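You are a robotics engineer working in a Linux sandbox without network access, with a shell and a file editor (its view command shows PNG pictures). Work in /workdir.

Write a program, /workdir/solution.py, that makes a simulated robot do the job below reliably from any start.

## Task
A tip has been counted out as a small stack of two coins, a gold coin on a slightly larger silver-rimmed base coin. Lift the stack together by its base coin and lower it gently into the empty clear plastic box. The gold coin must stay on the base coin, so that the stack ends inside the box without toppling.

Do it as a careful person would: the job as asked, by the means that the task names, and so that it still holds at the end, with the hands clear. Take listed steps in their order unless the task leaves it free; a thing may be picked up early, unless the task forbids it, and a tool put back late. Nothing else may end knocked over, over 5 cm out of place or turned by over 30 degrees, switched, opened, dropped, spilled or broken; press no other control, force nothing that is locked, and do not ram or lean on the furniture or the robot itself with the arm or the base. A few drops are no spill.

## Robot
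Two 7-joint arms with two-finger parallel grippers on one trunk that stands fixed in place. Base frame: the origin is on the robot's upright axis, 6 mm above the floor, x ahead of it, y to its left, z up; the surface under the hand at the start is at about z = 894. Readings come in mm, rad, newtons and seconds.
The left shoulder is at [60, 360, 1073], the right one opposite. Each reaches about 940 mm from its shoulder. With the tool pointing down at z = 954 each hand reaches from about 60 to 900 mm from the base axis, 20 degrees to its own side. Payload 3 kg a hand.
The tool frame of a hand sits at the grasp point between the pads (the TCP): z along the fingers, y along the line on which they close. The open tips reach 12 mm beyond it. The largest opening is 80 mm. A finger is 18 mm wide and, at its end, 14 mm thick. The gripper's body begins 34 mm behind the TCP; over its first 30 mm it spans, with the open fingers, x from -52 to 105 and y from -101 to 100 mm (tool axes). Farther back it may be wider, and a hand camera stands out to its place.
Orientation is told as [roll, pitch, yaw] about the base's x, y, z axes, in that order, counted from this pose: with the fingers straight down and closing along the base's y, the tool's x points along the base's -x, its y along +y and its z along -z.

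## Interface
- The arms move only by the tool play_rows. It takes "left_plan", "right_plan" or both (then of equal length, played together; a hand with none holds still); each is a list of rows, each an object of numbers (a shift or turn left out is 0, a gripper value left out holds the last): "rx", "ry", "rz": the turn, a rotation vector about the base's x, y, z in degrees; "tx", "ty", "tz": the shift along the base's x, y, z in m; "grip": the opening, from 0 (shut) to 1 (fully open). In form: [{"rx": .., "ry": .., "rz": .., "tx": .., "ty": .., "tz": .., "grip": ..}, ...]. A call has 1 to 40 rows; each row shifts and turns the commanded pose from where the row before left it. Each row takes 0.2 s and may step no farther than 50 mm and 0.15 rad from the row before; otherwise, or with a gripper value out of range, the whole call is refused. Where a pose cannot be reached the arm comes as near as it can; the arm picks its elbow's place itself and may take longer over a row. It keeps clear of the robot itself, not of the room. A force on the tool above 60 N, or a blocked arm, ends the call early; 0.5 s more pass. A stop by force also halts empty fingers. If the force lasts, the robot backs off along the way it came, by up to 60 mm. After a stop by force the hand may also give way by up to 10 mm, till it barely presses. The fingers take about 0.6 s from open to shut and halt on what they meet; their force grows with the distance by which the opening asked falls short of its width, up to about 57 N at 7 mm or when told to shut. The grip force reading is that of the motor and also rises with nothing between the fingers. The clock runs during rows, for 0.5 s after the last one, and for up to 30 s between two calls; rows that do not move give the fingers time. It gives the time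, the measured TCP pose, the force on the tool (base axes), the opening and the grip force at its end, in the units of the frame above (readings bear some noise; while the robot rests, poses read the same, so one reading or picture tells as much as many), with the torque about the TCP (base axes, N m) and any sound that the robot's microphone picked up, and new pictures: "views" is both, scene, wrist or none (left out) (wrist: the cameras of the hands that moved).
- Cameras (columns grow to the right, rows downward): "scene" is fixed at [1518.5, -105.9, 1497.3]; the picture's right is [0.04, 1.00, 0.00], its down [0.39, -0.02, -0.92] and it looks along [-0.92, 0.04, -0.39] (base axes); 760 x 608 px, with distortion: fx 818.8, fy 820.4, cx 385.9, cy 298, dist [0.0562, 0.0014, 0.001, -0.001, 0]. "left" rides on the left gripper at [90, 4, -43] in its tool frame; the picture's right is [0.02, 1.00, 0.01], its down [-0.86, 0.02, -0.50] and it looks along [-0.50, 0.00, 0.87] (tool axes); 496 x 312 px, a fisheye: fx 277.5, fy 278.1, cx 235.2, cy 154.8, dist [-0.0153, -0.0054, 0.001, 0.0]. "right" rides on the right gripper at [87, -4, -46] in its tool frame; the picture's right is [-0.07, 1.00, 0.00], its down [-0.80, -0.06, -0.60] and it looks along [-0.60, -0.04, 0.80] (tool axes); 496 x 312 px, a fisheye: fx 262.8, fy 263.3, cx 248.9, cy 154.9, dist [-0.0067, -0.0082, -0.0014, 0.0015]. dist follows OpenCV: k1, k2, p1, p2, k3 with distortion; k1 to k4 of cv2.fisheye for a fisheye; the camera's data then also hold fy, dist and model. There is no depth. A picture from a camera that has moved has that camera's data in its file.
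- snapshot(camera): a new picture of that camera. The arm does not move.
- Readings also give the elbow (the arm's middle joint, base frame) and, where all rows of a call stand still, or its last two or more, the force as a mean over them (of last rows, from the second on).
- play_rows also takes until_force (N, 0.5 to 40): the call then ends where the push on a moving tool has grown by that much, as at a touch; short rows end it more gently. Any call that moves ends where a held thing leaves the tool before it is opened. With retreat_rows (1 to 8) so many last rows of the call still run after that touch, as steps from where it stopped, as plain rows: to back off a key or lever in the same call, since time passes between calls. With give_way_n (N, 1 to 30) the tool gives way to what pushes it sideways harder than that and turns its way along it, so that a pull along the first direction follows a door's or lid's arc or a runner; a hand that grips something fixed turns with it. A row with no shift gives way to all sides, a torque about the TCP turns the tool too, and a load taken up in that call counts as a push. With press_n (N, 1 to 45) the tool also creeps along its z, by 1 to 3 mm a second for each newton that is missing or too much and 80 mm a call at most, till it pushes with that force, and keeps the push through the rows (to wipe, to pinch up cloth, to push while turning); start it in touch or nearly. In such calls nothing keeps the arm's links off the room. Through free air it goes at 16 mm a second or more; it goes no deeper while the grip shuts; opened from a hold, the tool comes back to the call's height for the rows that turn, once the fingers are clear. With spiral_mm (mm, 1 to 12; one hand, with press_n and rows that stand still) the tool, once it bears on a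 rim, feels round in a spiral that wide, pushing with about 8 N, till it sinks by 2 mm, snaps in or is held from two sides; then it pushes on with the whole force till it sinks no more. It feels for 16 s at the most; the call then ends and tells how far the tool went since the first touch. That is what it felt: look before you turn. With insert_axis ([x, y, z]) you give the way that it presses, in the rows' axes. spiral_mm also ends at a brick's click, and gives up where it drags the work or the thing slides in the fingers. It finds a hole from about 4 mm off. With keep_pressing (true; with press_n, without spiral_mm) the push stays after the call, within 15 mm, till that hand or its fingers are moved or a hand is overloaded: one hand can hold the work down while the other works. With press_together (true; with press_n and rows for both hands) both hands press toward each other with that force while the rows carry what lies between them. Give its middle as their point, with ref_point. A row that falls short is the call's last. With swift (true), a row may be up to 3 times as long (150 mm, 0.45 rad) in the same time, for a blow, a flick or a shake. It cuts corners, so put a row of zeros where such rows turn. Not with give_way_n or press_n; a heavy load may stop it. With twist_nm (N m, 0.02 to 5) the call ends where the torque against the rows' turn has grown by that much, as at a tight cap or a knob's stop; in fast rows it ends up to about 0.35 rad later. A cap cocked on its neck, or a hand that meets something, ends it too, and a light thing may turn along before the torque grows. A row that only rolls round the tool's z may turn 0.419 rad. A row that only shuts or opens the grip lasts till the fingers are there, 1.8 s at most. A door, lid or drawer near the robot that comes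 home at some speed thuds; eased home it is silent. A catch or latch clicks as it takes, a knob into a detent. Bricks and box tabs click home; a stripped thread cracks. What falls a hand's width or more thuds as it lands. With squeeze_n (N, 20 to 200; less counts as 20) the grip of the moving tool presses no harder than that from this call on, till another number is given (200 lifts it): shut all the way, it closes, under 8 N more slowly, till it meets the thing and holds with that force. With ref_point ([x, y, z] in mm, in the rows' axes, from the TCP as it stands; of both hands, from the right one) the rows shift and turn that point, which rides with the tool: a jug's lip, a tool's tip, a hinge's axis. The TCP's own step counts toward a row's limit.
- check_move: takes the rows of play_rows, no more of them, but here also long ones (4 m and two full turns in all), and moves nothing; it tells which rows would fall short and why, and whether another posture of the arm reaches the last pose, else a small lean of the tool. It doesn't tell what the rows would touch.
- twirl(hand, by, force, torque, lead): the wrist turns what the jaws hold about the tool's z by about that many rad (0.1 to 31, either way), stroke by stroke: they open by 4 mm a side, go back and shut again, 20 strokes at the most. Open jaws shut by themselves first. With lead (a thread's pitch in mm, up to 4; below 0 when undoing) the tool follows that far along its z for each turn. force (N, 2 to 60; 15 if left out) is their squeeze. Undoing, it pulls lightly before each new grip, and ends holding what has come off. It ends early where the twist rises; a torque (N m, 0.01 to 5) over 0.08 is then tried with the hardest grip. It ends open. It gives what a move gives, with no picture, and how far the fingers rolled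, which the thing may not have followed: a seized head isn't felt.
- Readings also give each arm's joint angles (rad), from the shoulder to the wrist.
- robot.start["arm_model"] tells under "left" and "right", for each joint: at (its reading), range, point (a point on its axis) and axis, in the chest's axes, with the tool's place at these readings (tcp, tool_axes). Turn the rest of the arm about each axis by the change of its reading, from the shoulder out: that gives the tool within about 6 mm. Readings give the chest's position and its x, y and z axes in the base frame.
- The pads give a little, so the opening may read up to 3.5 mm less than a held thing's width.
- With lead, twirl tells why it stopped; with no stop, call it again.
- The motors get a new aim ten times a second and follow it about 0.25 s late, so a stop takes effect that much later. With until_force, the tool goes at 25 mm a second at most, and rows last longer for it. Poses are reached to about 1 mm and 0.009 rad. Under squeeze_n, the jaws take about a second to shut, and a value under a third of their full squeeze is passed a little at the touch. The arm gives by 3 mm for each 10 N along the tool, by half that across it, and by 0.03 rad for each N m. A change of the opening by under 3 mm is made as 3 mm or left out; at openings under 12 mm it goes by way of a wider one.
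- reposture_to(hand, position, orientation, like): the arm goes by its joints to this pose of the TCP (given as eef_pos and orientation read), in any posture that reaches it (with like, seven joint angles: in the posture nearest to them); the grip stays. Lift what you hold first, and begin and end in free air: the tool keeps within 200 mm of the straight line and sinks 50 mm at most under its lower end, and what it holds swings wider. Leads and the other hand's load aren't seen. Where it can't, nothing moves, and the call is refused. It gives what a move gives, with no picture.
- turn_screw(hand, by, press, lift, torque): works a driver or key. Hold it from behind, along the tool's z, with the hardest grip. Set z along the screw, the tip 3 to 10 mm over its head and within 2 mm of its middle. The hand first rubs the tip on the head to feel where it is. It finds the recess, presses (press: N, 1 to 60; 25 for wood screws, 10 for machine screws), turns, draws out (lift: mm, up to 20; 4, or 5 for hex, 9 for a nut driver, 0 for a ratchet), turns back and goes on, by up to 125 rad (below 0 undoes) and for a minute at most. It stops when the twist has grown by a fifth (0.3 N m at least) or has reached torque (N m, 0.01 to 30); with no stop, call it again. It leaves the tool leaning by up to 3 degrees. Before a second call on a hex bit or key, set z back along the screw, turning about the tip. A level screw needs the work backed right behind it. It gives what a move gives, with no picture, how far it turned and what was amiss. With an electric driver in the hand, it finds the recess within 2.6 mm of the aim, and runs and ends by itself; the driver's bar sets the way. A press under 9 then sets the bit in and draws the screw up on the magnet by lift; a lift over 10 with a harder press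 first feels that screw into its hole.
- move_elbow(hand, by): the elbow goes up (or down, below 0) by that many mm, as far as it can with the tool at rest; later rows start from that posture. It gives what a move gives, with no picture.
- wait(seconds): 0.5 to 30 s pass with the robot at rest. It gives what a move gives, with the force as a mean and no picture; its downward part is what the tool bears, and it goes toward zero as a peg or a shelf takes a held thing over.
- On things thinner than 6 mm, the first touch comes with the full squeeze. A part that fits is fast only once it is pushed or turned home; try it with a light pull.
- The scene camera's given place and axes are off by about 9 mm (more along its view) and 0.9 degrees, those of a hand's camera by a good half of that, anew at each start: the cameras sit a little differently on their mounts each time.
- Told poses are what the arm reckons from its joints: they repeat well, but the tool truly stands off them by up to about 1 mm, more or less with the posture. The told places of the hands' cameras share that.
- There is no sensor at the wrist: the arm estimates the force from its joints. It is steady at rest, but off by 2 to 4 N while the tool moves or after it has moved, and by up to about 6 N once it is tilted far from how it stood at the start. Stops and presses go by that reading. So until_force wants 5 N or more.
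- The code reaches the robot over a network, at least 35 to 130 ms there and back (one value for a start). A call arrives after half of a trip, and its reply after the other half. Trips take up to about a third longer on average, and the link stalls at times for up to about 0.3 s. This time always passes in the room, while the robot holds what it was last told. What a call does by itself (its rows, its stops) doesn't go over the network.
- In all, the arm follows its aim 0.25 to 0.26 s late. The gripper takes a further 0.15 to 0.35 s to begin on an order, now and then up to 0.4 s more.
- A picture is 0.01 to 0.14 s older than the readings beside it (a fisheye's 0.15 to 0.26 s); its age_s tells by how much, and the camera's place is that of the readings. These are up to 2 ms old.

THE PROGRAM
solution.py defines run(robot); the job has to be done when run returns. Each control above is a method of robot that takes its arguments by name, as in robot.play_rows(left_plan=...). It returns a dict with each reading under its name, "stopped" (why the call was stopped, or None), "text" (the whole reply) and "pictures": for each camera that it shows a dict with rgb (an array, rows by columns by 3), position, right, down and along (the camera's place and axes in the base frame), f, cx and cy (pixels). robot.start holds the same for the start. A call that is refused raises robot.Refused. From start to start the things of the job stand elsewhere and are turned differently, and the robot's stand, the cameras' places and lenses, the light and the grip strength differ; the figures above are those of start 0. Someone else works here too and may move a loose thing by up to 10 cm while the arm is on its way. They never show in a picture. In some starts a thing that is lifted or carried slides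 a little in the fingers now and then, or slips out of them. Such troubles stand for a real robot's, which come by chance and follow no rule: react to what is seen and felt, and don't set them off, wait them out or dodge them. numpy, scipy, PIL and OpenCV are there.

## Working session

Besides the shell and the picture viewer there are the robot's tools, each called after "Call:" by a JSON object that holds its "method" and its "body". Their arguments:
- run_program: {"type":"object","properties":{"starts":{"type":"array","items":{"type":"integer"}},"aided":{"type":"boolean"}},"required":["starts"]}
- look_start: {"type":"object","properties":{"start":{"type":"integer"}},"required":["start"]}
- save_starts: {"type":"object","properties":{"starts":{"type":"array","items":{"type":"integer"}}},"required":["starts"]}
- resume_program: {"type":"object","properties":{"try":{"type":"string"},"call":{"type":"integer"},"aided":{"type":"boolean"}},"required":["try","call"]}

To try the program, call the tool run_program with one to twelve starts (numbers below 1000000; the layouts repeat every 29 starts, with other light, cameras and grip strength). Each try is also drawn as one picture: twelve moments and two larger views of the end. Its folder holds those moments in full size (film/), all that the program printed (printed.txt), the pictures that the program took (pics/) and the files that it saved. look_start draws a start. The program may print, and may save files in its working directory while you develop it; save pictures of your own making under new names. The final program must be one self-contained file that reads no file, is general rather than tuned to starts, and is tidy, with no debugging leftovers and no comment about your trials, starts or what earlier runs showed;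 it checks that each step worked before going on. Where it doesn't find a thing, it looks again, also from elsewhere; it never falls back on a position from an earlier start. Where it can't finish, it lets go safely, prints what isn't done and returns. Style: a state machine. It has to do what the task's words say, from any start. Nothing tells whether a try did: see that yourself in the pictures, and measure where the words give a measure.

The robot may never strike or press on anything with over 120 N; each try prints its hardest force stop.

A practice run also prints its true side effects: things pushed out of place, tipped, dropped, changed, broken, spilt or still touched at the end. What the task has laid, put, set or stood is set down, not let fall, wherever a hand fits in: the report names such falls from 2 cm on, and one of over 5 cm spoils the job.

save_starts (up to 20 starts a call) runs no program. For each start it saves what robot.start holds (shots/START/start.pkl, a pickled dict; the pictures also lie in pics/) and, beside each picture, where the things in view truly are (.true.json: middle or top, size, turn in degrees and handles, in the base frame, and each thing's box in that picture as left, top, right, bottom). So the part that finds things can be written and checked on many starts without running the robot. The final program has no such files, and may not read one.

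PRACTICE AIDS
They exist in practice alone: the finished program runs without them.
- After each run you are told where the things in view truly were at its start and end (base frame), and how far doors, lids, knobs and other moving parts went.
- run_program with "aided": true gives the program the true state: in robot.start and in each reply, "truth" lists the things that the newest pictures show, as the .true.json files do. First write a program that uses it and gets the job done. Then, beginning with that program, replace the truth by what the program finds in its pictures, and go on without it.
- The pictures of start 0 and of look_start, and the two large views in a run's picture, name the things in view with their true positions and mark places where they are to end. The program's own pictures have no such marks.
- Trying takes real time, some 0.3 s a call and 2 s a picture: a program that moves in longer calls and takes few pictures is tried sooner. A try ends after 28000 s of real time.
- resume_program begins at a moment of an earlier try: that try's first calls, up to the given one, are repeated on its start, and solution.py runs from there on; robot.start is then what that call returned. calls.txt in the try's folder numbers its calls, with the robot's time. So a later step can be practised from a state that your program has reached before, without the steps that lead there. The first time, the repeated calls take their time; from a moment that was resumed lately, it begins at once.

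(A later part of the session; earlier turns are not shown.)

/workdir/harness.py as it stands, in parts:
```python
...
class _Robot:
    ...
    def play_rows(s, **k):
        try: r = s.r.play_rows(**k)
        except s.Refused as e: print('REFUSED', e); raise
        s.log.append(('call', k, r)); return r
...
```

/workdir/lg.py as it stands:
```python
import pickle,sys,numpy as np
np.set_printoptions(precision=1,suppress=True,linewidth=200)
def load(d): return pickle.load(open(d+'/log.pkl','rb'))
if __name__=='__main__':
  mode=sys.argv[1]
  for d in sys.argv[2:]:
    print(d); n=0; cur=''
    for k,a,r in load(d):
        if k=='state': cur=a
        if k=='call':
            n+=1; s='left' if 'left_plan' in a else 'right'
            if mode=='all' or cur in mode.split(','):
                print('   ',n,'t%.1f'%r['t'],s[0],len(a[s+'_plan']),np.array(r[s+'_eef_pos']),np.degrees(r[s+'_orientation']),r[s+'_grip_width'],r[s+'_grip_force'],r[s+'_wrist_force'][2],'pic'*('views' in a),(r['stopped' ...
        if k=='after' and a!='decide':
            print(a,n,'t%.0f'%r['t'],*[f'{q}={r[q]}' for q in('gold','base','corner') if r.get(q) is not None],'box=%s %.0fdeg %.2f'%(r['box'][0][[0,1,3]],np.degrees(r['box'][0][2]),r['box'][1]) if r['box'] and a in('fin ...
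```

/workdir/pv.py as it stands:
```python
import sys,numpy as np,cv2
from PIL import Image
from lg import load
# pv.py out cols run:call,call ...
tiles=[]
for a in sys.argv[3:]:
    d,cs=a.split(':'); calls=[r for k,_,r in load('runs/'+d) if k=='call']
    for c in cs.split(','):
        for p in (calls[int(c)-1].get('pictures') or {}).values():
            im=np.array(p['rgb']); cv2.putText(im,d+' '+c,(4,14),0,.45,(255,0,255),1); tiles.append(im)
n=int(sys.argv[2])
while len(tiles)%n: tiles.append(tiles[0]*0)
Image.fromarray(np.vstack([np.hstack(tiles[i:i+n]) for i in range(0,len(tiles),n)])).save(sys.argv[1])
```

Call:
{"method": "run_program", "body": {"starts": [112,113,114,115,116,117]}}

```text
start 112: the program ran to its end; ended at 102 s after 38 calls; force stops 0; side effects: none; picture: runs/020_start112/film.png
truly, at the start (base frame, mm): two euro coin middle [668.0, 30.0, 905.0], turned -97.0 degrees; note box middle [672.0, -259.0, 942.0], turned 6.0 degrees; plus key middle [762.0, -315.0, 918.0], slid to -0.0 (shut 0.0, open 2.0); equals key middle [765.0, -287.0, 918.0], slid to -0.0 (shut 0.0, open 2.0); comma key middle [769.0, -259.0, 918.0], slid to -0.0 (shut 0.0, open 2.0); minus key middle [788.0, -318.0, 918.0], slid to -0.0 (shut 0.0, open 2.0); zero key middle [772.0, -231.0, 918.0], slid to -0.0 (shut 0.0, open 2.0); three key middle [791.0, -290.0, 918.0], slid to -0.0 (shut 0.0, open 2.0); ten euro banknote middle [786.0, -385.0, 903.0], its own corners [[720.0, -413.0, 903.0], [846.0, -424.0, 903.0], [852.0, -357.0, 903.0], [726.0, -346.0, 903.0]], 100% lying open; two key middle [794.0, -262.0, 918.0], slid to -0.0 (shut 0.0, open 2.0); times key middle [814.0, -321.0, 918.0], slid to -0.0 (shut 0.0, open 2.0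); one key middle [798.0, -234.0, 918.0], slid to -0.0 (shut 0.0, open 2.0); fifty cent coin middle [668.0, 30.0, 908.0], turned -97.0 degrees; six key middle [817.0, -293.0, 918.0], slid to -0.0 (shut 0.0, open 2.0); receipt pad middle [668.0, 30.0, 901.0], turned -97.0 degrees; five key middle [820.0, -265.0, 918.0], slid to -0.0 (shut 0.0, open 2.0)
truly, at the end (base frame, mm): two euro coin middle [690.0, -248.0, 902.0], turned -76.0 degrees; note box middle [672.0, -259.0, 942.0], turned 6.0 degrees; fifty cent coin middle [665.0, -259.0, 903.0], turned -78.0 degrees; comma key middle [769.0, -259.0, 918.0], slid to -0.0 (shut 0.0, open 2.0); equals key middle [765.0, -287.0, 918.0], slid to -0.0 (shut 0.0, open 2.0); zero key middle [772.0, -231.0, 918.0], slid to -0.0 (shut 0.0, open 2.0); plus key middle [762.0, -315.0, 918.0], slid to -0.0 (shut 0.0, open 2.0); two key middle [794.0, -262.0, 918.0], slid to -0.0 (shut 0.0, open 2.0); three key middle [791.0, -290.0, 918.0], slid to -0.0 (shut 0.0, open 2.0); one key middle [798.0, -234.0, 918.0], slid to -0.0 (shut 0.0, open 2.0); minus key middle [788.0, -318.0, 918.0], slid to -0.0 (shut 0.0, open 2.0); five key middle [820.0, -265.0, 918.0], slid to -0.0 (shut 0.0, open 2.0); six key middle [817.0, -293.0, 918.0], slid to -0.0 (shut 0.0, open 2.0); four key middle [823.0, -237.0, 918.0], slid to -0.0 (shut 0.0, open 2.0); times key middle [814.0, -321.0, 918.0], slid to -0.0 (shut 0.0, open 2.0); calculator middle [829.0, -280.0, 907.0], turned -97.0 degrees
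truly, parts that move: plus key slides from 0 (shut) to 2 (open) mm: -0 at the start, -0 to -0 on the way, -0 at the end; equals key slides from 0 (shut) to 2 (open) mm: -0 at the start, -0 to -0 on the way, -0 at the end; comma key slides from 0 (shut) to 2 (open) mm: -0 at the start, -0 to -0 on the way, -0 at the end; minus key slides from 0 (shut) to 2 (open) mm: -0 at the start, -0 to -0 on the way, -0 at the end; zero key slides from 0 (shut) to 2 (open) mm: -0 at the start, -0 to -0 on the way, -0 at the end; three key slides from 0 (shut) to 2 (open) mm: -0 at the start, -0 to -0 on the way, -0 at the end; two key slides from 0 (shut) to 2 (open) mm: -0 at the start, -0 to -0 on the way, -0 at the end; times key slides from 0 (shut) to 2 (open) mm: -0 at the start, -0 to -0 on the way, -0 at the end
Not done: the coins are not seen stacked in the box; the gold coin lies in it, but not on the base coin.
SgbcAGTDCLRgbF[give_up]

start 113: the program ran to its end; ended at 279 s after 111 calls; force stops 0; side effects: none; picture: runs/020_start113/film.png
truly, at the start (base frame, mm): two euro coin middle [628.0, 58.0, 898.0], turned -94.0 degrees; note box middle [644.0, -97.0, 935.0], turned -76.0 degrees; fifty cent coin middle [628.0, 58.0, 901.0], turned -94.0 degrees; receipt pad middle [628.0, 58.0, 894.0], turned -94.0 degrees; pay out key middle [792.0, 71.0, 925.0], slid to -0.0 (shut 0.0, open 2.0); ok key middle [788.0, 20.0, 925.0], slid to -0.0 (shut 0.0, open 2.0); plus five key middle [830.0, 68.0, 925.0], slid to -0.0 (shut 0.0, open 2.0); plus ten key middle [826.0, 17.0, 925.0], slid to -0.0 (shut 0.0, open 2.0); plus key middle [735.0, -283.0, 911.0], slid to -0.0 (shut 0.0, open 2.0); equals key middle [737.0, -255.0, 911.0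], slid to -0.0 (shut 0.0, open 2.0); comma key middle [740.0, -227.0, 911.0], slid to -0.0 (shut 0.0, open 2.0); minus key middle [761.0, -285.0, 911.0], slid to -0.0 (shut 0.0, open 2.0); zero key middle [742.0, -199.0, 911.0], slid to -0.0 (shut 0.0, open 2.0); three key middle [763.0, -257.0, 911.0], slid to -0.0 (shut 0.0, open 2.0); card terminal middle [858.0, 40.0, 919.0], turned -94.0 degrees; two key middle [766.0, -229.0, 911.0], slid to -0.0 (shut 0.0, open 2.0)
truly, at the end (base frame, mm): two euro coin middle [644.0, -98.0, 895.0], turned -119.0 degrees; note box middle [645.0, -97.0, 935.0], turned -76.0 degrees; fifty cent coin middle [644.0, -99.0, 898.0], turned 150.0 degrees; player card middle [779.0, -101.0, 939.0], turned -90.0 degrees; player card middle [815.0, -101.0, 939.0], turned -90.0 degrees; zero key middle [742.0, -199.0, 911.0], slid to -0.0 (shut 0.0, open 2.0); comma key middle [740.0, -227.0, 911.0], slid to -0.0 (shut 0.0, open 2.0); one key middle [768.0, -201.0, 911.0], slid to -0.0 (shut 0.0, open 2.0); receipt pad middle [639.0, 44.0, 894.0], turned -93.0 degrees; ok key middle [788.0, 20.0, 925.0], slid to -0.0 (shut 0.0, open 2.0); player card middle [851.0, -101.0, 939.0], turned -90.0 degrees; two key middle [766.0, -229.0, 911.0], slid to -0.0 (shut 0.0, open 2.0); equals key middle [737.0, -255.0, 911.0], slid to -0.0 (shut 0.0, open 2.0); four key middle [794.0, -204.0, 911.0], slid to -0.0 (shut 0.0, open 2.0); five key middle [791.0, -231.0, 911.0], slid to -0.0 (shut 0.0, open 2.0); three key middle [763.0, -257.0, 911.0], slid to -0.0 (shut 0.0, open 2.0)
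truly, parts that move: pay out key slides from 0 (shut) to 2 (open) mm: -0 at the start, -0 to -0 on the way, -0 at the end; ok key slides from 0 (shut) to 2 (open) mm: -0 at the start, -0 to -0 on the way, -0 at the end; plus five key slides from 0 (shut) to 2 (open) mm: -0 at the start, -0 to -0 on the way, -0 at the end; plus ten key slides from 0 (shut) to 2 (open) mm: -0 at the start, -0 to -0 on the way, -0 at the end; plus key slides from 0 (shut) to 2 (open) mm: -0 at the start, -0 to -0 on the way, -0 at the end; equals key slides from 0 (shut) to 2 (open) mm: -0 at the start, -0 to -0 on the way, -0 at the end; comma key slides from 0 (shut) to 2 (open) mm: -0 at the start, -0 to -0 on the way, -0 at the end; minus key slides from 0 (shut) to 2 (open) mm: -0 at the start, -0 to -0 on the way, -0 at the end
Done: the coins lie stacked in the box.
SgbcAGTD[after_slip]gbAG[restack]gbAGgbAGgbcAGCLRgbF

start 114: the program ran to its end; ended at 183 s after 74 calls; force stops 0; side effects: none; picture: runs/020_start114/film.png
truly, at the start (base frame, mm): two euro coin middle [684.0, 74.0, 898.0], turned -90.0 degrees; note box middle [684.0, -172.0, 935.0], turned 128.0 degrees; fifty cent coin middle [684.0, 74.0, 901.0], turned -90.0 degrees; receipt pad middle [684.0, 74.0, 894.0], turned -90.0 degrees; pay out key middle [846.0, 100.0, 925.0], slid to -0.0 (shut 0.0, open 2.0); ok key middle [846.0, 48.0, 925.0], slid to -0.0 (shut 0.0, open 2.0); player card middle [807.0, -85.0, 939.0], turned -83.0 degrees; comma key middle [804.0, -197.0, 911.0], slid to -0.0 (shut 0.0, open 2.0); equals key middle [807.0, -225.0, 911.0], slid to -0.0 (shut 0.0, open 2.0); zero key middle [800.0, -169.0, 911.0], slid to -0.0 (shut 0.0, open 2.0); plus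 key middle [811.0, -252.0, 911.0], slid to -0.0 (shut 0.0, open 2.0); plus five key middle [884.0, 100.0, 925.0], slid to -0.0 (shut 0.0, open 2.0); two key middle [829.0, -194.0, 911.0], slid to -0.0 (shut 0.0, open 2.0); three key middle [833.0, -221.0, 911.0], slid to -0.0 (shut 0.0, open 2.0)
truly, at the end (base frame, mm): two euro coin middle [684.0, -171.0, 895.0], turned -15.0 degrees; note box middle [684.0, -172.0, 935.0], turned 128.0 degrees; fifty cent coin middle [684.0, -172.0, 898.0], turned -17.0 degrees; player card middle [807.0, -85.0, 939.0], turned -83.0 degrees; zero key middle [800.0, -169.0, 911.0], slid to -0.0 (shut 0.0, open 2.0); comma key middle [804.0, -197.0, 911.0], slid to -0.0 (shut 0.0, open 2.0); equals key middle [807.0, -225.0, 911.0], slid to -0.0 (shut 0.0, open 2.0); one key middle [826.0, -166.0, 911.0], slid to -0.0 (shut 0.0, open 2.0); two key middle [829.0, -194.0, 911.0], slid to -0.0 (shut 0.0, open 2.0); player card middle [843.0, -81.0, 939.0], turned -83.0 degrees; plus key middle [811.0, -252.0, 911.0], slid to -0.0 (shut 0.0, open 2.0); three key middle [833.0, -221.0, 911.0], slid to -0.0 (shut 0.0, open 2.0); four key middle [852.0, -163.0, 911.0], slid to -0.0 (shut 0.0, open 2.0); minus key middle [836.0, -249.0, 911.0], slid to -0.0 (shut 0.0, open 2.0); five key middle [855.0, -190.0, 911.0], slid to -0.0 (shut 0.0, open 2.0); six key middle [859.0, -218.0, 911.0], slid to -0.0 (shut 0.0, open 2.0)
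truly, parts that move: pay out key slides from 0 (shut) to 2 (open) mm: -0 at the start, -0 to -0 on the way, -0 at the end; ok key slides from 0 (shut) to 2 (open) mm: -0 at the start, -0 to -0 on the way, -0 at the end; comma key slides from 0 (shut) to 2 (open) mm: -0 at the start, -0 to -0 on the way, -0 at the end; equals key slides from 0 (shut) to 2 (open) mm: -0 at the start, -0 to -0 on the way, -0 at the end; zero key slides from 0 (shut) to 2 (open) mm: -0 at the start, -0 to -0 on the way, -0 at the end; plus key slides from 0 (shut) to 2 (open) mm: -0 at the start, -0 to -0 on the way, -0 at the end; plus five key slides from 0 (shut) to 2 (open) mm: -0 at the start, -0 to -0 on the way, -0 at the end; two key slides from 0 (shut) to 2 (open) mm: -0 at the start, -0 to -0 on the way, -0 at the end
Done: the coins lie stacked in the box.
SgbcAGTD[after_slip]gbAGgbcAGCbCLRgbF

start 115: the program ran to its end; ended at 175 s after 72 calls; force stops 0; side effects: none; picture: runs/020_start115/film.png
truly, at the start (base frame, mm): two euro coin middle [697.0, 22.0, 911.0], turned -96.0 degrees; note box middle [586.0, -118.0, 948.0], turned -19.0 degrees; fifty cent coin middle [697.0, 22.0, 914.0], turned -96.0 degrees; receipt pad middle [697.0, 22.0, 907.0], turned -96.0 degrees; plus key middle [791.0, -323.0, 924.0], slid to -0.0 (shut 0.0, open 2.0); player card middle [791.0, -149.0, 952.0], turned -83.0 degrees; equals key middle [795.0, -295.0, 924.0], slid to -0.0 (shut 0.0, open 2.0)
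truly, at the end (base frame, mm): two euro coin middle [587.0, -118.0, 908.0], turned -56.0 degrees; note box middle [587.0, -118.0, 948.0], turned -19.0 degrees; fifty cent coin middle [587.0, -118.0, 911.0], turned -55.0 degrees; player card middle [791.0, -149.0, 952.0], turned -83.0 degrees; receipt pad middle [713.0, 8.0, 907.0], turned -95.0 degrees; player card middle [826.0, -144.0, 952.0], turned -83.0 degrees; zero key middle [801.0, -240.0, 924.0], slid to -0.0 (shut 0.0, open 2.0); player card middle [862.0, -140.0, 952.0], turned -83.0 degrees; comma key middle [798.0, -268.0, 924.0], slid to -0.0 (shut 0.0, open 2.0); one key middle [827.0, -243.0, 924.0], slid to -0.0 (shut 0.0, open 2.0); equals key middle [795.0, -295.0, 924.0], slid to -0.0 (shut 0.0, open 2.0); ok key middle [855.0, -22.0, 938.0], slid to -0.0 (shut 0.0, open 2.0); card rack middle [860.0, -140.0, 917.0], turned -83.0 degrees; two key middle [824.0, -270.0, 924.0], slid to -0.0 (shut 0.0, open 2.0); plus key middle [791.0, -323.0, 924.0], slid to -0.0 (shut 0.0, open 2.0); player card middle [898.0, -136.0, 952.0], turned -83.0 degrees
truly, parts that move: plus key slides from 0 (shut) to 2 (open) mm: -0 at the start, -0 to -0 on the way, -0 at the end; equals key slides from 0 (shut) to 2 (open) mm: -0 at the start, -0 to -0 on the way, -0 at the end; ok key slides from 0 (shut) to 2 (open) mm: -0 at the start, -0 to -0 on the way, -0 at the end; pay out key slides from 0 (shut) to 2 (open) mm: -0 at the start, -0 to -0 on the way, -0 at the end; plus ten key slides from 0 (shut) to 2 (open) mm: -0 at the start, -0 to -0 on the way, -0 at the end; plus five key slides from 0 (shut) to 2 (open) mm: -0 at the start, -0 to -0 on the way, -0 at the end; zero key slides from 0 (shut)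 to 2 (open) mm: -0 at the start, -0 to -0 on the way, -0 at the end; comma key slides from 0 (shut) to 2 (open) mm: -0 at the start, -0 to -0 on the way, -0 at the end
Done: the coins lie stacked in the box.
SgbcAGTD[after_slip]gbAGgbcAGCLRgbF

start 116: the program ran to its end; ended at 269 s after 109 calls; force stops 0; side effects: none; picture: runs/020_start116/film.png
truly, at the start (base frame, mm): two euro coin middle [656.0, 89.0, 901.0], turned -93.0 degrees; note box middle [583.0, -182.0, 938.0], turned -24.0 degrees; fifty cent coin middle [656.0, 89.0, 903.0], turned -93.0 degrees; receipt pad middle [656.0, 89.0, 897.0], turned -93.0 degrees; pay out key middle [820.0, 106.0, 927.0], slid to -0.0 (shut 0.0, open 2.0); ok key middle [817.0, 54.0, 927.0], slid to -0.0 (shut 0.0, open 2.0); plus five key middle [857.0, 104.0, 927.0], slid to -0.0 (shut 0.0, open 2.0); player card middle [793.0, -61.0, 942.0], turned -93.0 degrees; plus ten key middle [855.0, 52.0, 927.0], slid to -0.0 (shut 0.0, open 2.0)
truly, at the end (base frame, mm): two euro coin middle [585.0, -182.0, 898.0], turned -64.0 degrees; note box middle [584.0, -182.0, 938.0], turned -24.0 degrees; fifty cent coin middle [585.0, -183.0, 900.0], turned -57.0 degrees; equals key middle [784.0, -203.0, 913.0], slid to -0.0 (shut 0.0, open 2.0); comma key middle [786.0, -175.0, 913.0], slid to -0.0 (shut 0.0, open 2.0); plus key middle [782.0, -231.0, 913.0], slid to -0.0 (shut 0.0, open 2.0); zero key middle [788.0, -147.0, 913.0], slid to -0.0 (shut 0.0, open 2.0); player card middle [793.0, -61.0, 942.0], turned -93.0 degrees; three key middle [810.0, -204.0, 913.0], slid to -0.0 (shut 0.0, open 2.0); two key middle [812.0, -177.0, 913.0], slid to -0.0 (shut 0.0, open 2.0);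 minus key middle [808.0, -232.0, 913.0], slid to -0.0 (shut 0.0, open 2.0); one key middle [814.0, -149.0, 913.0], slid to -0.0 (shut 0.0, open 2.0); player card middle [829.0, -62.0, 942.0], turned -93.0 degrees; six key middle [836.0, -206.0, 913.0], slid to -0.0 (shut 0.0, open 2.0); five key middle [838.0, -178.0, 913.0], slid to -0.0 (shut 0.0, open 2.0); times key middle [834.0, -234.0, 913.0], slid to -0.0 (shut 0.0, open 2.0)
truly, parts that move: pay out key slides from 0 (shut) to 2 (open) mm: -0 at the start, -0 to -0 on the way, -0 at the end; ok key slides from 0 (shut) to 2 (open) mm: -0 at the start, -0 to -0 on the way, -0 at the end; plus five key slides from 0 (shut) to 2 (open) mm: -0 at the start, -0 to -0 on the way, -0 at the end; plus ten key slides from 0 (shut) to 2 (open) mm: -0 at the start, -0 to -0 on the way, -0 at the end; zero key slides from 0 (shut) to 2 (open) mm: -0 at the start, -0 to -0 on the way, -0 at the end; one key slides from 0 (shut) to 2 (open) mm: -0 at the start, -0 to -0 on the way, -0 at the end; equals key slides from 0 (shut) to 2 (open) mm: -0 at the start, -0 to -0 on the way, -0 at the end; comma key slides from 0 (shut) to 2 (open) mm: -0 at the start, -0 to -0 on the way, -0 at the end
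Done: the coins lie stacked in the box.
SgbcAGTD[after_slip]gbAG[restack]gbAGgbcAGgbcAGCLRgbF

start 117: the program ran to its end; ended at 248 s after 104 calls; force stops 0; side effects: tub coin was pushed out of place; picture: runs/020_start117/film.png
truly, at the start (base frame, mm): two euro coin middle [650.0, 128.0, 908.0], turned -83.0 degrees; note box middle [645.0, -56.0, 945.0], turned 114.0 degrees; fifty cent coin middle [650.0, 128.0, 910.0], turned -83.0 degrees; receipt pad middle [650.0, 128.0, 904.0], turned -83.0 degrees; pay out key middle [808.0, 173.0, 934.0], slid to -0.0 (shut 0.0, open 2.0); plus key middle [798.0, -170.0, 920.0], slid to -0.0 (shut 0.0, open 2.0); ok key middle [814.0, 121.0, 934.0], slid to -0.0 (shut 0.0, open 2.0); plus five key middle [846.0, 177.0, 934.0], slid to -0.0 (shut 0.0, open 2.0); equals key middle [798.0, -142.0, 920.0], slid to -0.0 (shut 0.0, open 2.0)
truly, at the end (base frame, mm): two euro coin middle [651.0, -54.0, 906.0], turned 5.0 degrees; note box middle [645.0, -56.0, 945.0], turned 114.0 degrees; fifty cent coin middle [641.0, -77.0, 905.0], turned 18.0 degrees; player card middle [784.0, 0.0, 949.0], turned -83.0 degrees; player card middle [820.0, 4.0, 949.0], turned -83.0 degrees; zero key middle [799.0, -86.0, 920.0], slid to -0.0 (shut 0.0, open 2.0); comma key middle [798.0, -114.0, 920.0], slid to -0.0 (shut 0.0, open 2.0); equals key middle [798.0, -142.0, 920.0], slid to -0.0 (shut 0.0, open 2.0); one key middle [825.0, -86.0, 920.0], slid to -0.0 (shut 0.0, open 2.0); two key middle [824.0, -114.0, 920.0], slid to -0.0 (shut 0.0, open 2.0); plus key middle [798.0, -170.0, 920.0], slid to -0.0 (shut 0.0, open 2.0); player card middle [856.0, 8.0, 949.0], turned -83.0 degrees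; three key middle [824.0, -142.0, 920.0], slid to -0.0 (shut 0.0, open 2.0); receipt pad middle [649.0, 128.0, 904.0], turned -85.0 degrees; four key middle [851.0, -86.0, 920.0], slid to -0.0 (shut 0.0, open 2.0); minus key middle [824.0, -170.0, 920.0], slid to -0.0 (shut 0.0, open 2.0)
truly, parts that move: pay out key slides from 0 (shut) to 2 (open) mm: -0 at the start, -0 to -0 on the way, -0 at the end; plus key slides from 0 (shut) to 2 (open) mm: -0 at the start, -0 to -0 on the way, -0 at the end; ok key slides from 0 (shut) to 2 (open) mm: -0 at the start, -0 to -0 on the way, -0 at the end; plus five key slides from 0 (shut) to 2 (open) mm: -0 at the start, -0 to -0 on the way, -0 at the end; equals key slides from 0 (shut) to 2 (open) mm: -0 at the start, -0 to -0 on the way, -0 at the end; plus ten key slides from 0 (shut) to 2 (open) mm: -0 at the start, -0 to -0 on the way, -0 at the end; zero key slides from 0 (shut) to 2 (open) mm: -0 at the start, -0 to -0 on the way, -0 at the end; one key slides from 0 (shut) to 2 (open) mm: -0 at the start, -0 to -0 on the way, -0 at the end
Not done: the coins are not seen stacked in the box; the gold coin lies in it, but not on the base coin.
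SgbcAGTDC[after_slip]gebAG[restack]gbAGgbcAGTDCLRgbF[give_up]
```

```bash
cd /workdir && for s in 112 113 114 115 116; do python lg.py grip,to_corner,regrip runs/020_start$s | awk '/after_slip|carry/{c++} c<1||(c==1&&n++<2)' | grep -v survey | cut -c1-130; done
```

```text
runs/020_start112
find_gold 5 t21 gold=[667.5  30.6 911.2]  yaw 46 w 80.1
find_box 7 t27 gold=[667.5  30.6 911.2] box=[ 669.5 -258.7  905.4] 6deg 0.31 yaw 23 w 80.1
find_corner 9 t35 gold=[667.5  30.6 911.2] corner=[588.  -13.1  39. ]  yaw -46 w 80.1
approach 17 t50 gold=[667.6  30.7 915.2] corner=[588.  -13.1  39. ]  yaw 34 w 40.0
    18 t56.3 r 34 [667.5  30.9 916. ] [ 0.  -0.2 34. ] 40.0 0.1 -0.2  stopped in row 27 (right hand): the force on the t 
    19 t57.9 r 14 [667.6  30.4 916. ] [-0.1  0.2 34. ] 40.0 0.1 1.1  stopped in row 5 (right hand): the force on the to 
    20 t59.9 r 3 [667.5  30.4 916.1] [-0.1  0.2 34. ] 24.1 21.1 1.1   
grip 20 t60 gold=[667.6  30.7 915.2] corner=[588.  -13.1  39. ] box=[ 671.3 -258.6  899.9] 6deg 0.40 yaw 34 w 24.1
    21 t61.1 r 3 [667.3  30.6 918.1] [-0.1  0.2 34. ] 24.1 21.1 0.4 pic  
    22 t63.0 r 6 [591.7 -10.2 918.5] [ 0.1 -0.3 39.2] 24.1 21.3 1.6 pic  
    23 t64.2 r 3 [592.9  -9.6 917.4] [ 0.   0.4 39.2] 24.1 21.0 0.9 pic  
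    24 t66.2 r 5 [592.9  -9.7 917.4] [ 0.   0.4 39.2] 36.2 0.0 1.1   
to_corner 24 t66 gold=[667.6  30.7 915.2] corner=[588.  -13.1  39. ]  yaw 39 w 36.2
    25 t67.5 r 3 [588.5 -12.8 917.2] [-0.3  0.  38.7] 36.2 0.1 0.1 pic  
    26 t68.9 r 4 [588.3 -12.6 911.1] [ 0.1 -0.3 38.7] 36.2 0.0 1.1   
    27 t70.5 r 3 [588.4 -12.7 911.2] [ 0.1 -0.3 38.7] 24.7 21.1 1.3   
regrip 27 t70 gold=[667.6  30.7 915.2]  yaw 39 w 24.7
carry 28 t74 gold=[667.6  30.7 915.2] box=[ 671.3 -258.6  899.9] 6deg 0.37 yaw 52 w 24.7
lower 30 t79 gold=[667.6  30.7 915.2]  yaw 52 w 24.7
runs/020_start113
find_gold 5 t21 gold=[628.1  57.7 901.6]  yaw 46 w 79.9
find_box 10 t36 gold=[628.1  57.7 901.6] box=[644.3 -97.3 893.7] 284deg 0.42 yaw 22 w 79.9
find_corner 12 t43 gold=[628.1  57.7 901.6] corner=[558.4 115.9 310.5]  yaw -46 w 79.9
approach 20 t60 gold=[628.2  57.7 899.2] corner=[558.4 115.9 310.5]  yaw -48 w 40.0
    21 t64.0 r 34 [628.4  57.6 909.3] [  0.1   0.1 -48. ] 40.0 0.6 1.5  stopped in row 17 (right hand): the force on the t 
    22 t65.9 r 23 [628.8  58.3 909.4] [ -0.2  -0.2 -48. ] 40.0 0.0 1.3  stopped in row 6 (right hand): the force on the to 
    23 t67.6 r 3 [628.8  58.3 909.5] [ -0.2  -0.2 -48. ] 23.4 55.9 1.1   
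grip 23 t68 gold=[628.2  57.7 899.2] corner=[558.4 115.9 310.5] box=[645.3 -97.6 892.7] 284deg 0.48 yaw -48 w 23.4
    24 t68.9 r 3 [627.7  57.7 911.7] [  0.2   0.1 -48. ] 23.4 56.3 -0.4 pic  
    25 t70.7 r 6 [562.1 112.3 912.1] [ -0.1  -0.2 -49.1] 23.4 56.1 -0.7 pic  
    26 t72.0 r 3 [561.5 111.3 910.7] [  0.    0.  -49.6] 23.4 56.0 0.0 pic  
    27 t73.8 r 5 [561.5 111.4 910.2] [  0.    0.  -49.6] 35.8 0.1 -0.1   
to_corner 27 t74 gold=[628.2  57.7 899.2] corner=[558.4 115.9 310.5]  yaw -50 w 35.8
    28 t75.1 r 3 [559.  115.7 910.3] [  0.    0.  -49.6] 35.8 0.1 -1.5 pic  
    29 t76.5 r 4 [558.4 115.3 905.4] [  0.1   0.  -49.7] 35.8 0.0 0.0   
    30 t78.2 r 3 [558.4 115.3 905.4] [  0.1   0.  -49.6] 0.0 43.8 -0.4   
    31 t80.4 r 5 [558.4 115.3 905.4] [  0.1   0.  -49.6] 40.0 0.1 -0.7   
regrip 31 t80 gold=[628.2  57.7 899.2]  yaw -50 w 40.0
after_slip 31 t80  yaw -50 w 40.0
find_gold 34 t90 gold=[563.2 151.5 895.6] base=[562.2 127.5 894.6]  yaw -40 w 40.0
runs/020_start114
find_gold 5 t21 gold=[684.   73.8 901.7]  yaw 45 w 80.1
find_box 7 t27 gold=[684.   73.8 901.7] box=[ 685.3 -172.   890. ] 128deg 0.49 yaw 23 w 80.1
find_corner 9 t34 gold=[684.   73.8 901.7] corner=[610.3  21.   45. ]  yaw -46 w 80.1
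approach 17 t51 gold=[684.1  73.9 896.3] corner=[610.3  21.   45. ]  yaw 40 w 40.0
    18 t54.5 r 34 [684.6  74.1 909.5] [ 0.  -0.2 40.1] 40.0 0.1 0.0  stopped in row 16 (right hand): the force on the t 
    19 t56.1 r 26 [684.1  73.9 909.4] [ 0.2  0.2 40.1] 40.0 0.2 1.8  stopped in row 5 (right hand): the force on the to 
    20 t57.7 r 3 [684.1  73.9 909.5] [ 0.2  0.2 40.1] 24.1 24.7 1.6   
grip 20 t58 gold=[684.1  73.9 896.3] corner=[610.3  21.   45. ] box=[ 684.7 -171.6  891.9] 128deg 0.51 yaw 40 w 24.1
    21 t58.9 r 3 [683.8  73.8 911.9] [ 0.3  0.2 40.1] 24.1 23.8 -0.4 pic  
    22 t60.7 r 6 [613.4  25.1 912.7] [ 0.  -0.1 45. ] 24.1 24.1 -1.3 pic  
    23 t61.8 r 3 [614.5  24.3 910. ] [ 0.  -0.1 45.1] 24.1 23.6 0.8 pic  
    24 t63.8 r 5 [614.5  24.3 909.9] [ 0.  -0.1 45.1] 36.1 0.1 1.1   
to_corner 24 t64 gold=[684.1  73.9 896.3] corner=[610.3  21.   45. ]  yaw 45 w 36.1
    25 t65.0 r 3 [610.3  21.7 910.3] [ 0.  -0.1 45.1] 36.1 0.1 -2.8 pic  
    26 t66.5 r 4 [610.5  21.6 907.6] [ 0.  -0.1 45.1] 36.1 0.1 -0.1  stopped in row 4 (right hand): the force on the to 
    27 t68.2 r 4 [611.2  21.1 907.7] [-0.4  0.3 45. ] 36.1 0.3 0.3  stopped in row 4 (right hand): the force on the to 
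    28 t69.8 r 3 [611.1  21.1 907.8] [-0.4  0.3 45. ] 0.0 18.5 -0.1   
    29 t71.7 r 5 [611.1  21.1 907.8] [-0.4  0.3 45. ] 40.0 0.1 -0.7   
regrip 29 t72 gold=[684.1  73.9 896.3]  yaw 45 w 40.0
after_slip 29 t72  yaw 45 w 40.0
find_gold 32 t80 gold=[618.1  -2.3 896.7] base=[614.6   6.7 895.7]  yaw -40 w 40.0
runs/020_start115
find_gold 5 t19 gold=[697.3  20.9 909.7]  yaw 46 w 79.9
find_box 7 t26 gold=[697.3  20.9 909.7] box=[ 586.2 -118.8  902.7] 340deg 0.56 yaw 23 w 79.9
find_corner 9 t33 gold=[697.3  20.9 909.7] corner=[629.8  81.7 307.5]  yaw -46 w 79.9
approach 17 t49 gold=[697.3  21.  911.5] corner=[629.8  81.7 307.5]  yaw -54 w 40.0
    18 t52.4 l 34 [697.4  21.  922.6] [  0.1  -0.2 -54. ] 40.0 0.0 2.3  stopped in row 16 (left hand): the force on the to 
    19 t54.3 l 24 [697.   20.7 922.6] [  0.1  -0.3 -54. ] 40.0 0.2 2.6  stopped in row 7 (left hand): the force on the too 
    20 t55.7 l 3 [697.   20.8 922.6] [  0.1  -0.2 -54. ] 23.6 46.8 1.9   
grip 20 t56 gold=[697.3  21.  911.5] corner=[629.8  81.7 307.5] box=[ 587.  -118.3  906.7] 340deg 0.61 yaw -54 w 23.6
    21 t57.0 l 3 [696.7  20.7 925. ] [ -0.1   0.2 -54. ] 23.6 47.2 -0.5 pic  
    22 t58.8 l 6 [633.7  77.8 926. ] [  0.1  -0.1 -52.8] 23.6 46.9 -0.4 pic  
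    23 t59.9 l 3 [632.9  77.7 922.6] [ -0.3   0.1 -52.3] 23.6 46.3 0.5 pic  
    24 t61.7 l 5 [632.9  77.8 922.7] [ -0.3   0.1 -52.3] 35.8 0.1 0.8   
to_corner 24 t62 gold=[697.3  21.  911.5] corner=[629.8  81.7 307.5]  yaw -52 w 35.8
    25 t62.9 l 3 [629.7  81.2 923.7] [  0.1  -0.1 -52.3] 35.8 0.0 0.3 pic  
    26 t64.5 l 4 [630.   81.3 920.9] [  0.1  -0.1 -52.3] 35.8 0.1 1.4  stopped in row 4 (left hand): the force on the too 
    27 t66.0 l 4 [630.   81.2 920.9] [  0.1  -0.1 -52.3] 35.8 0.0 0.4  stopped in row 4 (left hand): the force on the too 
    28 t67.6 l 3 [630.   81.2 921. ] [  0.1  -0.1 -52.3] 0.0 36.7 1.0   
    29 t69.8 l 5 [629.9  81.  921.1] [ -0.2   0.1 -52.3] 40.0 0.0 1.0   
regrip 29 t70 gold=[697.3  21.  911.5]  yaw -52 w 40.0
after_slip 29 t70  yaw -52 w 40.0
find_gold 32 t78 gold=[618.7  91.3 909.6] base=[626.2  91.3 908.6]  yaw -40 w 40.0
runs/020_start116
find_gold 5 t21 gold=[656.6  89.8 907.8]  yaw 46 w 80.0
find_box 7 t27 gold=[656.6  89.8 907.8] box=[ 584.2 -182.2  898.5] 335deg 0.70 yaw 23 w 80.0
find_corner 9 t34 gold=[656.6  89.8 907.8] corner=[579.8  41.2  40.5]  yaw -46 w 80.0
approach 17 t51 gold=[656.6  89.7 907.6] corner=[579.8  41.2  40.5]  yaw 36 w 40.0
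    18 t55.7 r 34 [656.8  90.  913.5] [ 0.1  0.2 35.8] 40.0 0.0 1.7  stopped in row 21 (right hand): the force on the t 
    19 t57.6 r 19 [656.2  90.1 913.5] [-0.2 -0.2 35.8] 40.0 0.0 1.3  stopped in row 7 (right hand): the force on the to 
    20 t59.2 r 3 [656.2  90.1 913.6] [-0.2 -0.2 35.8] 24.2 37.4 0.6   
grip 20 t59 gold=[656.6  89.7 907.6] corner=[579.8  41.2  40.5] box=[ 584.6 -182.1  896.1] 335deg 0.69 yaw 36 w 24.2
    21 t60.4 r 3 [656.   89.4 915.7] [ 0.1  0.2 35.8] 24.2 37.0 1.2 pic  
    22 t62.2 r 6 [584.   44.7 916.6] [-0.1 -0.2 40.5] 24.2 36.8 -0.2 pic  
    23 t63.4 r 3 [583.7  44.6 913.4] [ 0.2  0.2 40.5] 24.2 36.9 0.2 pic  
    24 t65.0 r 5 [583.7  44.6 913.4] [ 0.2  0.2 40.5] 36.2 0.0 0.1   
to_corner 24 t65 gold=[656.6  89.7 907.6] corner=[579.8  41.2  40.5]  yaw 41 w 36.2
    25 t66.1 r 3 [580.4  42.5 915.3] [-0.1 -0.2 40.5] 36.2 0.0 0.5 pic  
    26 t67.5 r 4 [579.7  41.6 909.3] [-0.1 -0.2 40.5] 36.2 0.0 1.6   
    27 t69.1 r 3 [579.7  41.8 909.3] [-0.1 -0.2 40.5] 0.0 28.7 2.9   
    28 t71.3 r 5 [579.8  41.1 909.3] [ 0.  -0.2 40.5] 40.0 0.1 2.9   
regrip 28 t71 gold=[656.6  89.7 907.6]  yaw 41 w 40.0
after_slip 28 t71  yaw 41 w 40.0
find_gold 31 t80 gold=[539.7  47.5 898.7] base=[564.2  50.  897.7]  yaw -40 w 40.0
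```

```bash
cd /workdir && ls runs/020_start114/film runs/016_start25/pics | head -40; python pv.py v/m.png 3 020_start114:8,9,30 020_start116:8,9,29; cat runs/020_start114/calls.txt | sed -n 20,32p | cut -c1-250
```

```text
runs/016_start25/pics:
000_left.json
000_left.png
000_right.json
000_right.png
000_scene.json
000_scene.png
002_left.json
002_left.png
010_left.json
010_left.png
016_left.json
016_left.png
020_left.json
020_left.png
022_left.json
022_left.png
025_left.json
025_left.png
027_left.json
027_left.png
031_left.json
031_left.png
037_left.json
037_left.png
045_left.json
045_left.png
051_left.json
051_left.png
055_left.json
055_left.png
058_left.json
058_left.png
060_left.json
060_left.png
062_left.json
062_left.png
066_left.json
066_left.png
073_left.json
20 57.7 s play_rows
21 58.9 s play_rows
22 60.7 s play_rows
23 61.8 s play_rows
24 63.8 s play_rows
25 65.0 s play_rows
26 66.5 s play_rows
27 68.2 s play_rows
28 69.8 s play_rows
29 71.7 s play_rows
30 74.7 s play_rows
31 77.1 s play_rows
32 80.5 s play_rows
```

View /workdir/v/m.png

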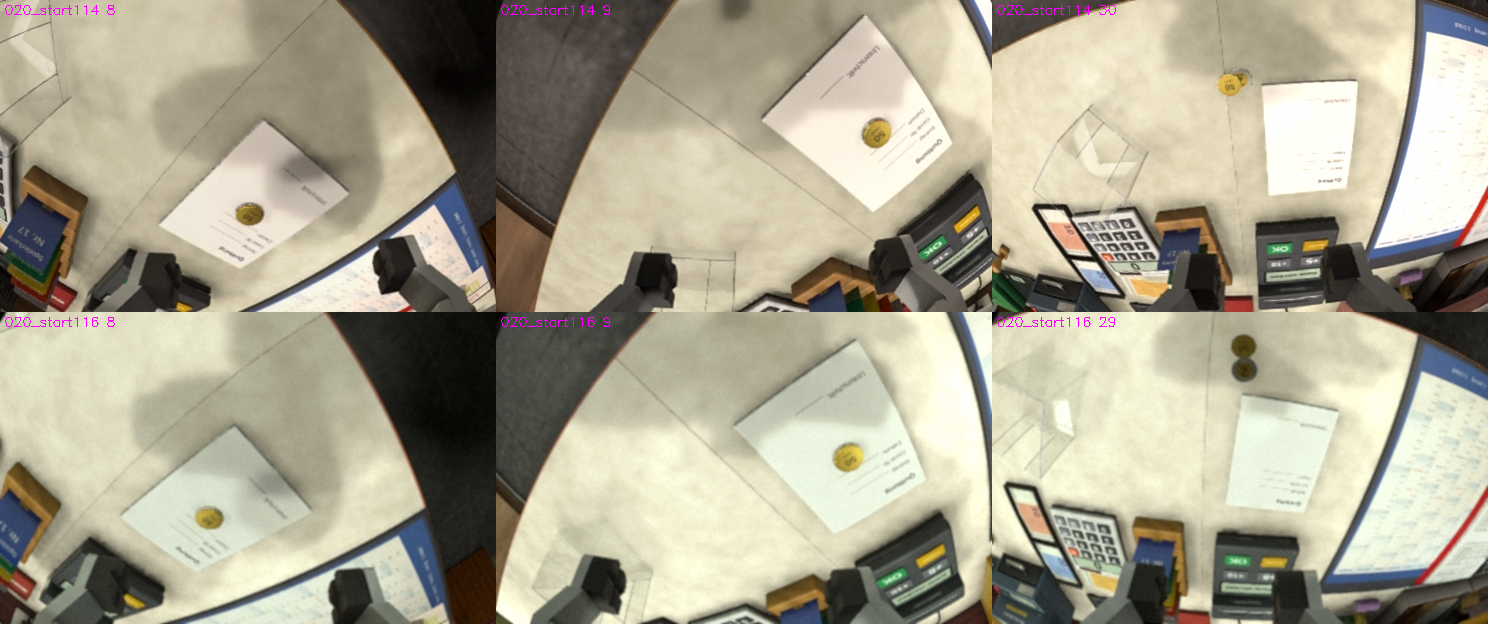

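```bash
cd /workdir && cat > solution.py <<'E'
def run(robot):
    def go(rows,**k):
        r=robot.play_rows(right_plan=rows,views='both',**k)
        print(r['right_eef_pos'],r['right_grip_width'],[(t['centre'],t['tilt']) for t in r['truth'] if t['name'] in('two euro coin','fifty cent coin','receipt pad')])
    go([{'tx':0}])
    go([{'tx':0}]*2,squeeze_n=20)
    go([{'grip':.45}],squeeze_n=20)
    go([{'tx':0}]*3)
E
```

```text
(no output)
```

Call:
{"method": "resume_program", "body": {"try": "020_start114", "call": 23, "aided": true}}

```text
start 114: the program ran to its end; ended at 66 s after 4 calls; force stops 0; side effects: tub coin is still touched; receipt pad is still touched; picture: runs/021_start114/film.png
truly, at the start (base frame, mm): two euro coin middle [684.0, 74.0, 898.0], turned -90.0 degrees; note box middle [684.0, -172.0, 935.0], turned 128.0 degrees; fifty cent coin middle [684.0, 74.0, 901.0], turned -90.0 degrees; receipt pad middle [684.0, 74.0, 894.0], turned -90.0 degrees; pay out key middle [846.0, 100.0, 925.0], slid to -0.0 (shut 0.0, open 2.0); ok key middle [846.0, 48.0, 925.0], slid to -0.0 (shut 0.0, open 2.0); player card middle [807.0, -85.0, 939.0], turned -83.0 degrees; comma key middle [804.0, -197.0, 911.0], slid to -0.0 (shut 0.0, open 2.0); equals key middle [807.0, -225.0, 911.0], slid to -0.0 (shut 0.0, open 2.0); zero key middle [800.0, -169.0, 911.0], slid to -0.0 (shut 0.0, open 2.0); plus key middle [811.0, -252.0, 911.0], slid to -0.0 (shut 0.0, open 2.0); plus five key middle [884.0, 100.0, 925.0], slid to -0.0 (shut 0.0, open 2.0); two key middle [829.0, -194.0, 911.0], slid to -0.0 (shut 0.0, open 2.0); three key middle [833.0, -221.0, 911.0], slid to -0.0 (shut 0.0, open 2.0)
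truly, at the end (base frame, mm): two euro coin middle [614.0, 19.0, 896.0], turned -83.0 degrees; note box middle [684.0, -172.0, 935.0], turned 128.0 degrees; fifty cent coin middle [614.0, 8.0, 896.0], turned -78.0 degrees; receipt pad middle [680.0, 78.0, 894.0], turned -90.0 degrees; player card middle [807.0, -85.0, 939.0], turned -83.0 degrees; ok key middle [846.0, 48.0, 925.0], slid to -0.0 (shut 0.0, open 2.0); pay out key middle [846.0, 100.0, 925.0], slid to -0.0 (shut 0.0, open 2.0); player card middle [843.0, -81.0, 939.0], turned -83.0 degrees; zero key middle [800.0, -169.0, 911.0], slid to -0.0 (shut 0.0, open 2.0); plus ten key middle [884.0, 48.0, 925.0], slid to -0.0 (shut 0.0, open 2.0); plus five key middle [884.0, 100.0, 925.0], slid to -0.0 (shut 0.0, open 2.0); card rack middle [877.0, -76.0, 904.0], turned -83.0 degrees; player card middle [879.0, -76.0, 939.0], turned -83.0 degrees; one key middle [826.0, -166.0, 911.0], slid to -0.0 (shut 0.0, open 2.0); comma key middle [804.0, -197.0, 911.0], slid to -0.0 (shut 0.0, open 2.0); four key middle [852.0, -163.0, 911.0], slid to -0.0 (shut 0.0, open 2.0)
truly, parts that move: pay out key slides from 0 (shut) to 2 (open) mm: -0 at the start, -0 to -0 on the way, -0 at the end; ok key slides from 0 (shut) to 2 (open) mm: -0 at the start, -0 to -0 on the way, -0 at the end; comma key slides from 0 (shut) to 2 (open) mm: -0 at the start, -0 to -0 on the way, -0 at the end; equals key slides from 0 (shut) to 2 (open) mm: -0 at the start, -0 to -0 on the way, -0 at the end; zero key slides from 0 (shut) to 2 (open) mm: -0 at the start, -0 to -0 on the way, -0 at the end; plus key slides from 0 (shut) to 2 (open) mm: -0 at the start, -0 to -0 on the way, -0 at the end; plus five key slides from 0 (shut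) to 2 (open) mm: -0 at the start, -0 to -0 on the way, -0 at the end; two key slides from 0 (shut) to 2 (open) mm: -0 at the start, -0 to -0 on the way, -0 at the end
[614.4, 24.1, 909.7] 24.1 [([614.0, 24.0, 899.0], 0), ([614.0, 24.0, 901.0], 0), ([680.0, 78.0, 894.0], 0)]
[614.5, 24.1, 909.8] 24.1 [([614.0, 24.0, 899.0], 0), ([614.0, 24.0, 901.0], 0), ([680.0, 78.0, 894.0], 0)]
[614.8, 24.2, 909.2] 36.1 [([614.0, 19.0, 896.0], 18), ([614.0, 8.0, 896.0], 15), ([680.0, 78.0, 894.0], 0)]
[614.8, 24.2, 909.3] 36.1 [([614.0, 19.0, 896.0], 18), ([614.0, 8.0, 896.0], 15), ([680.0, 78.0, 894.0], 0)]
```

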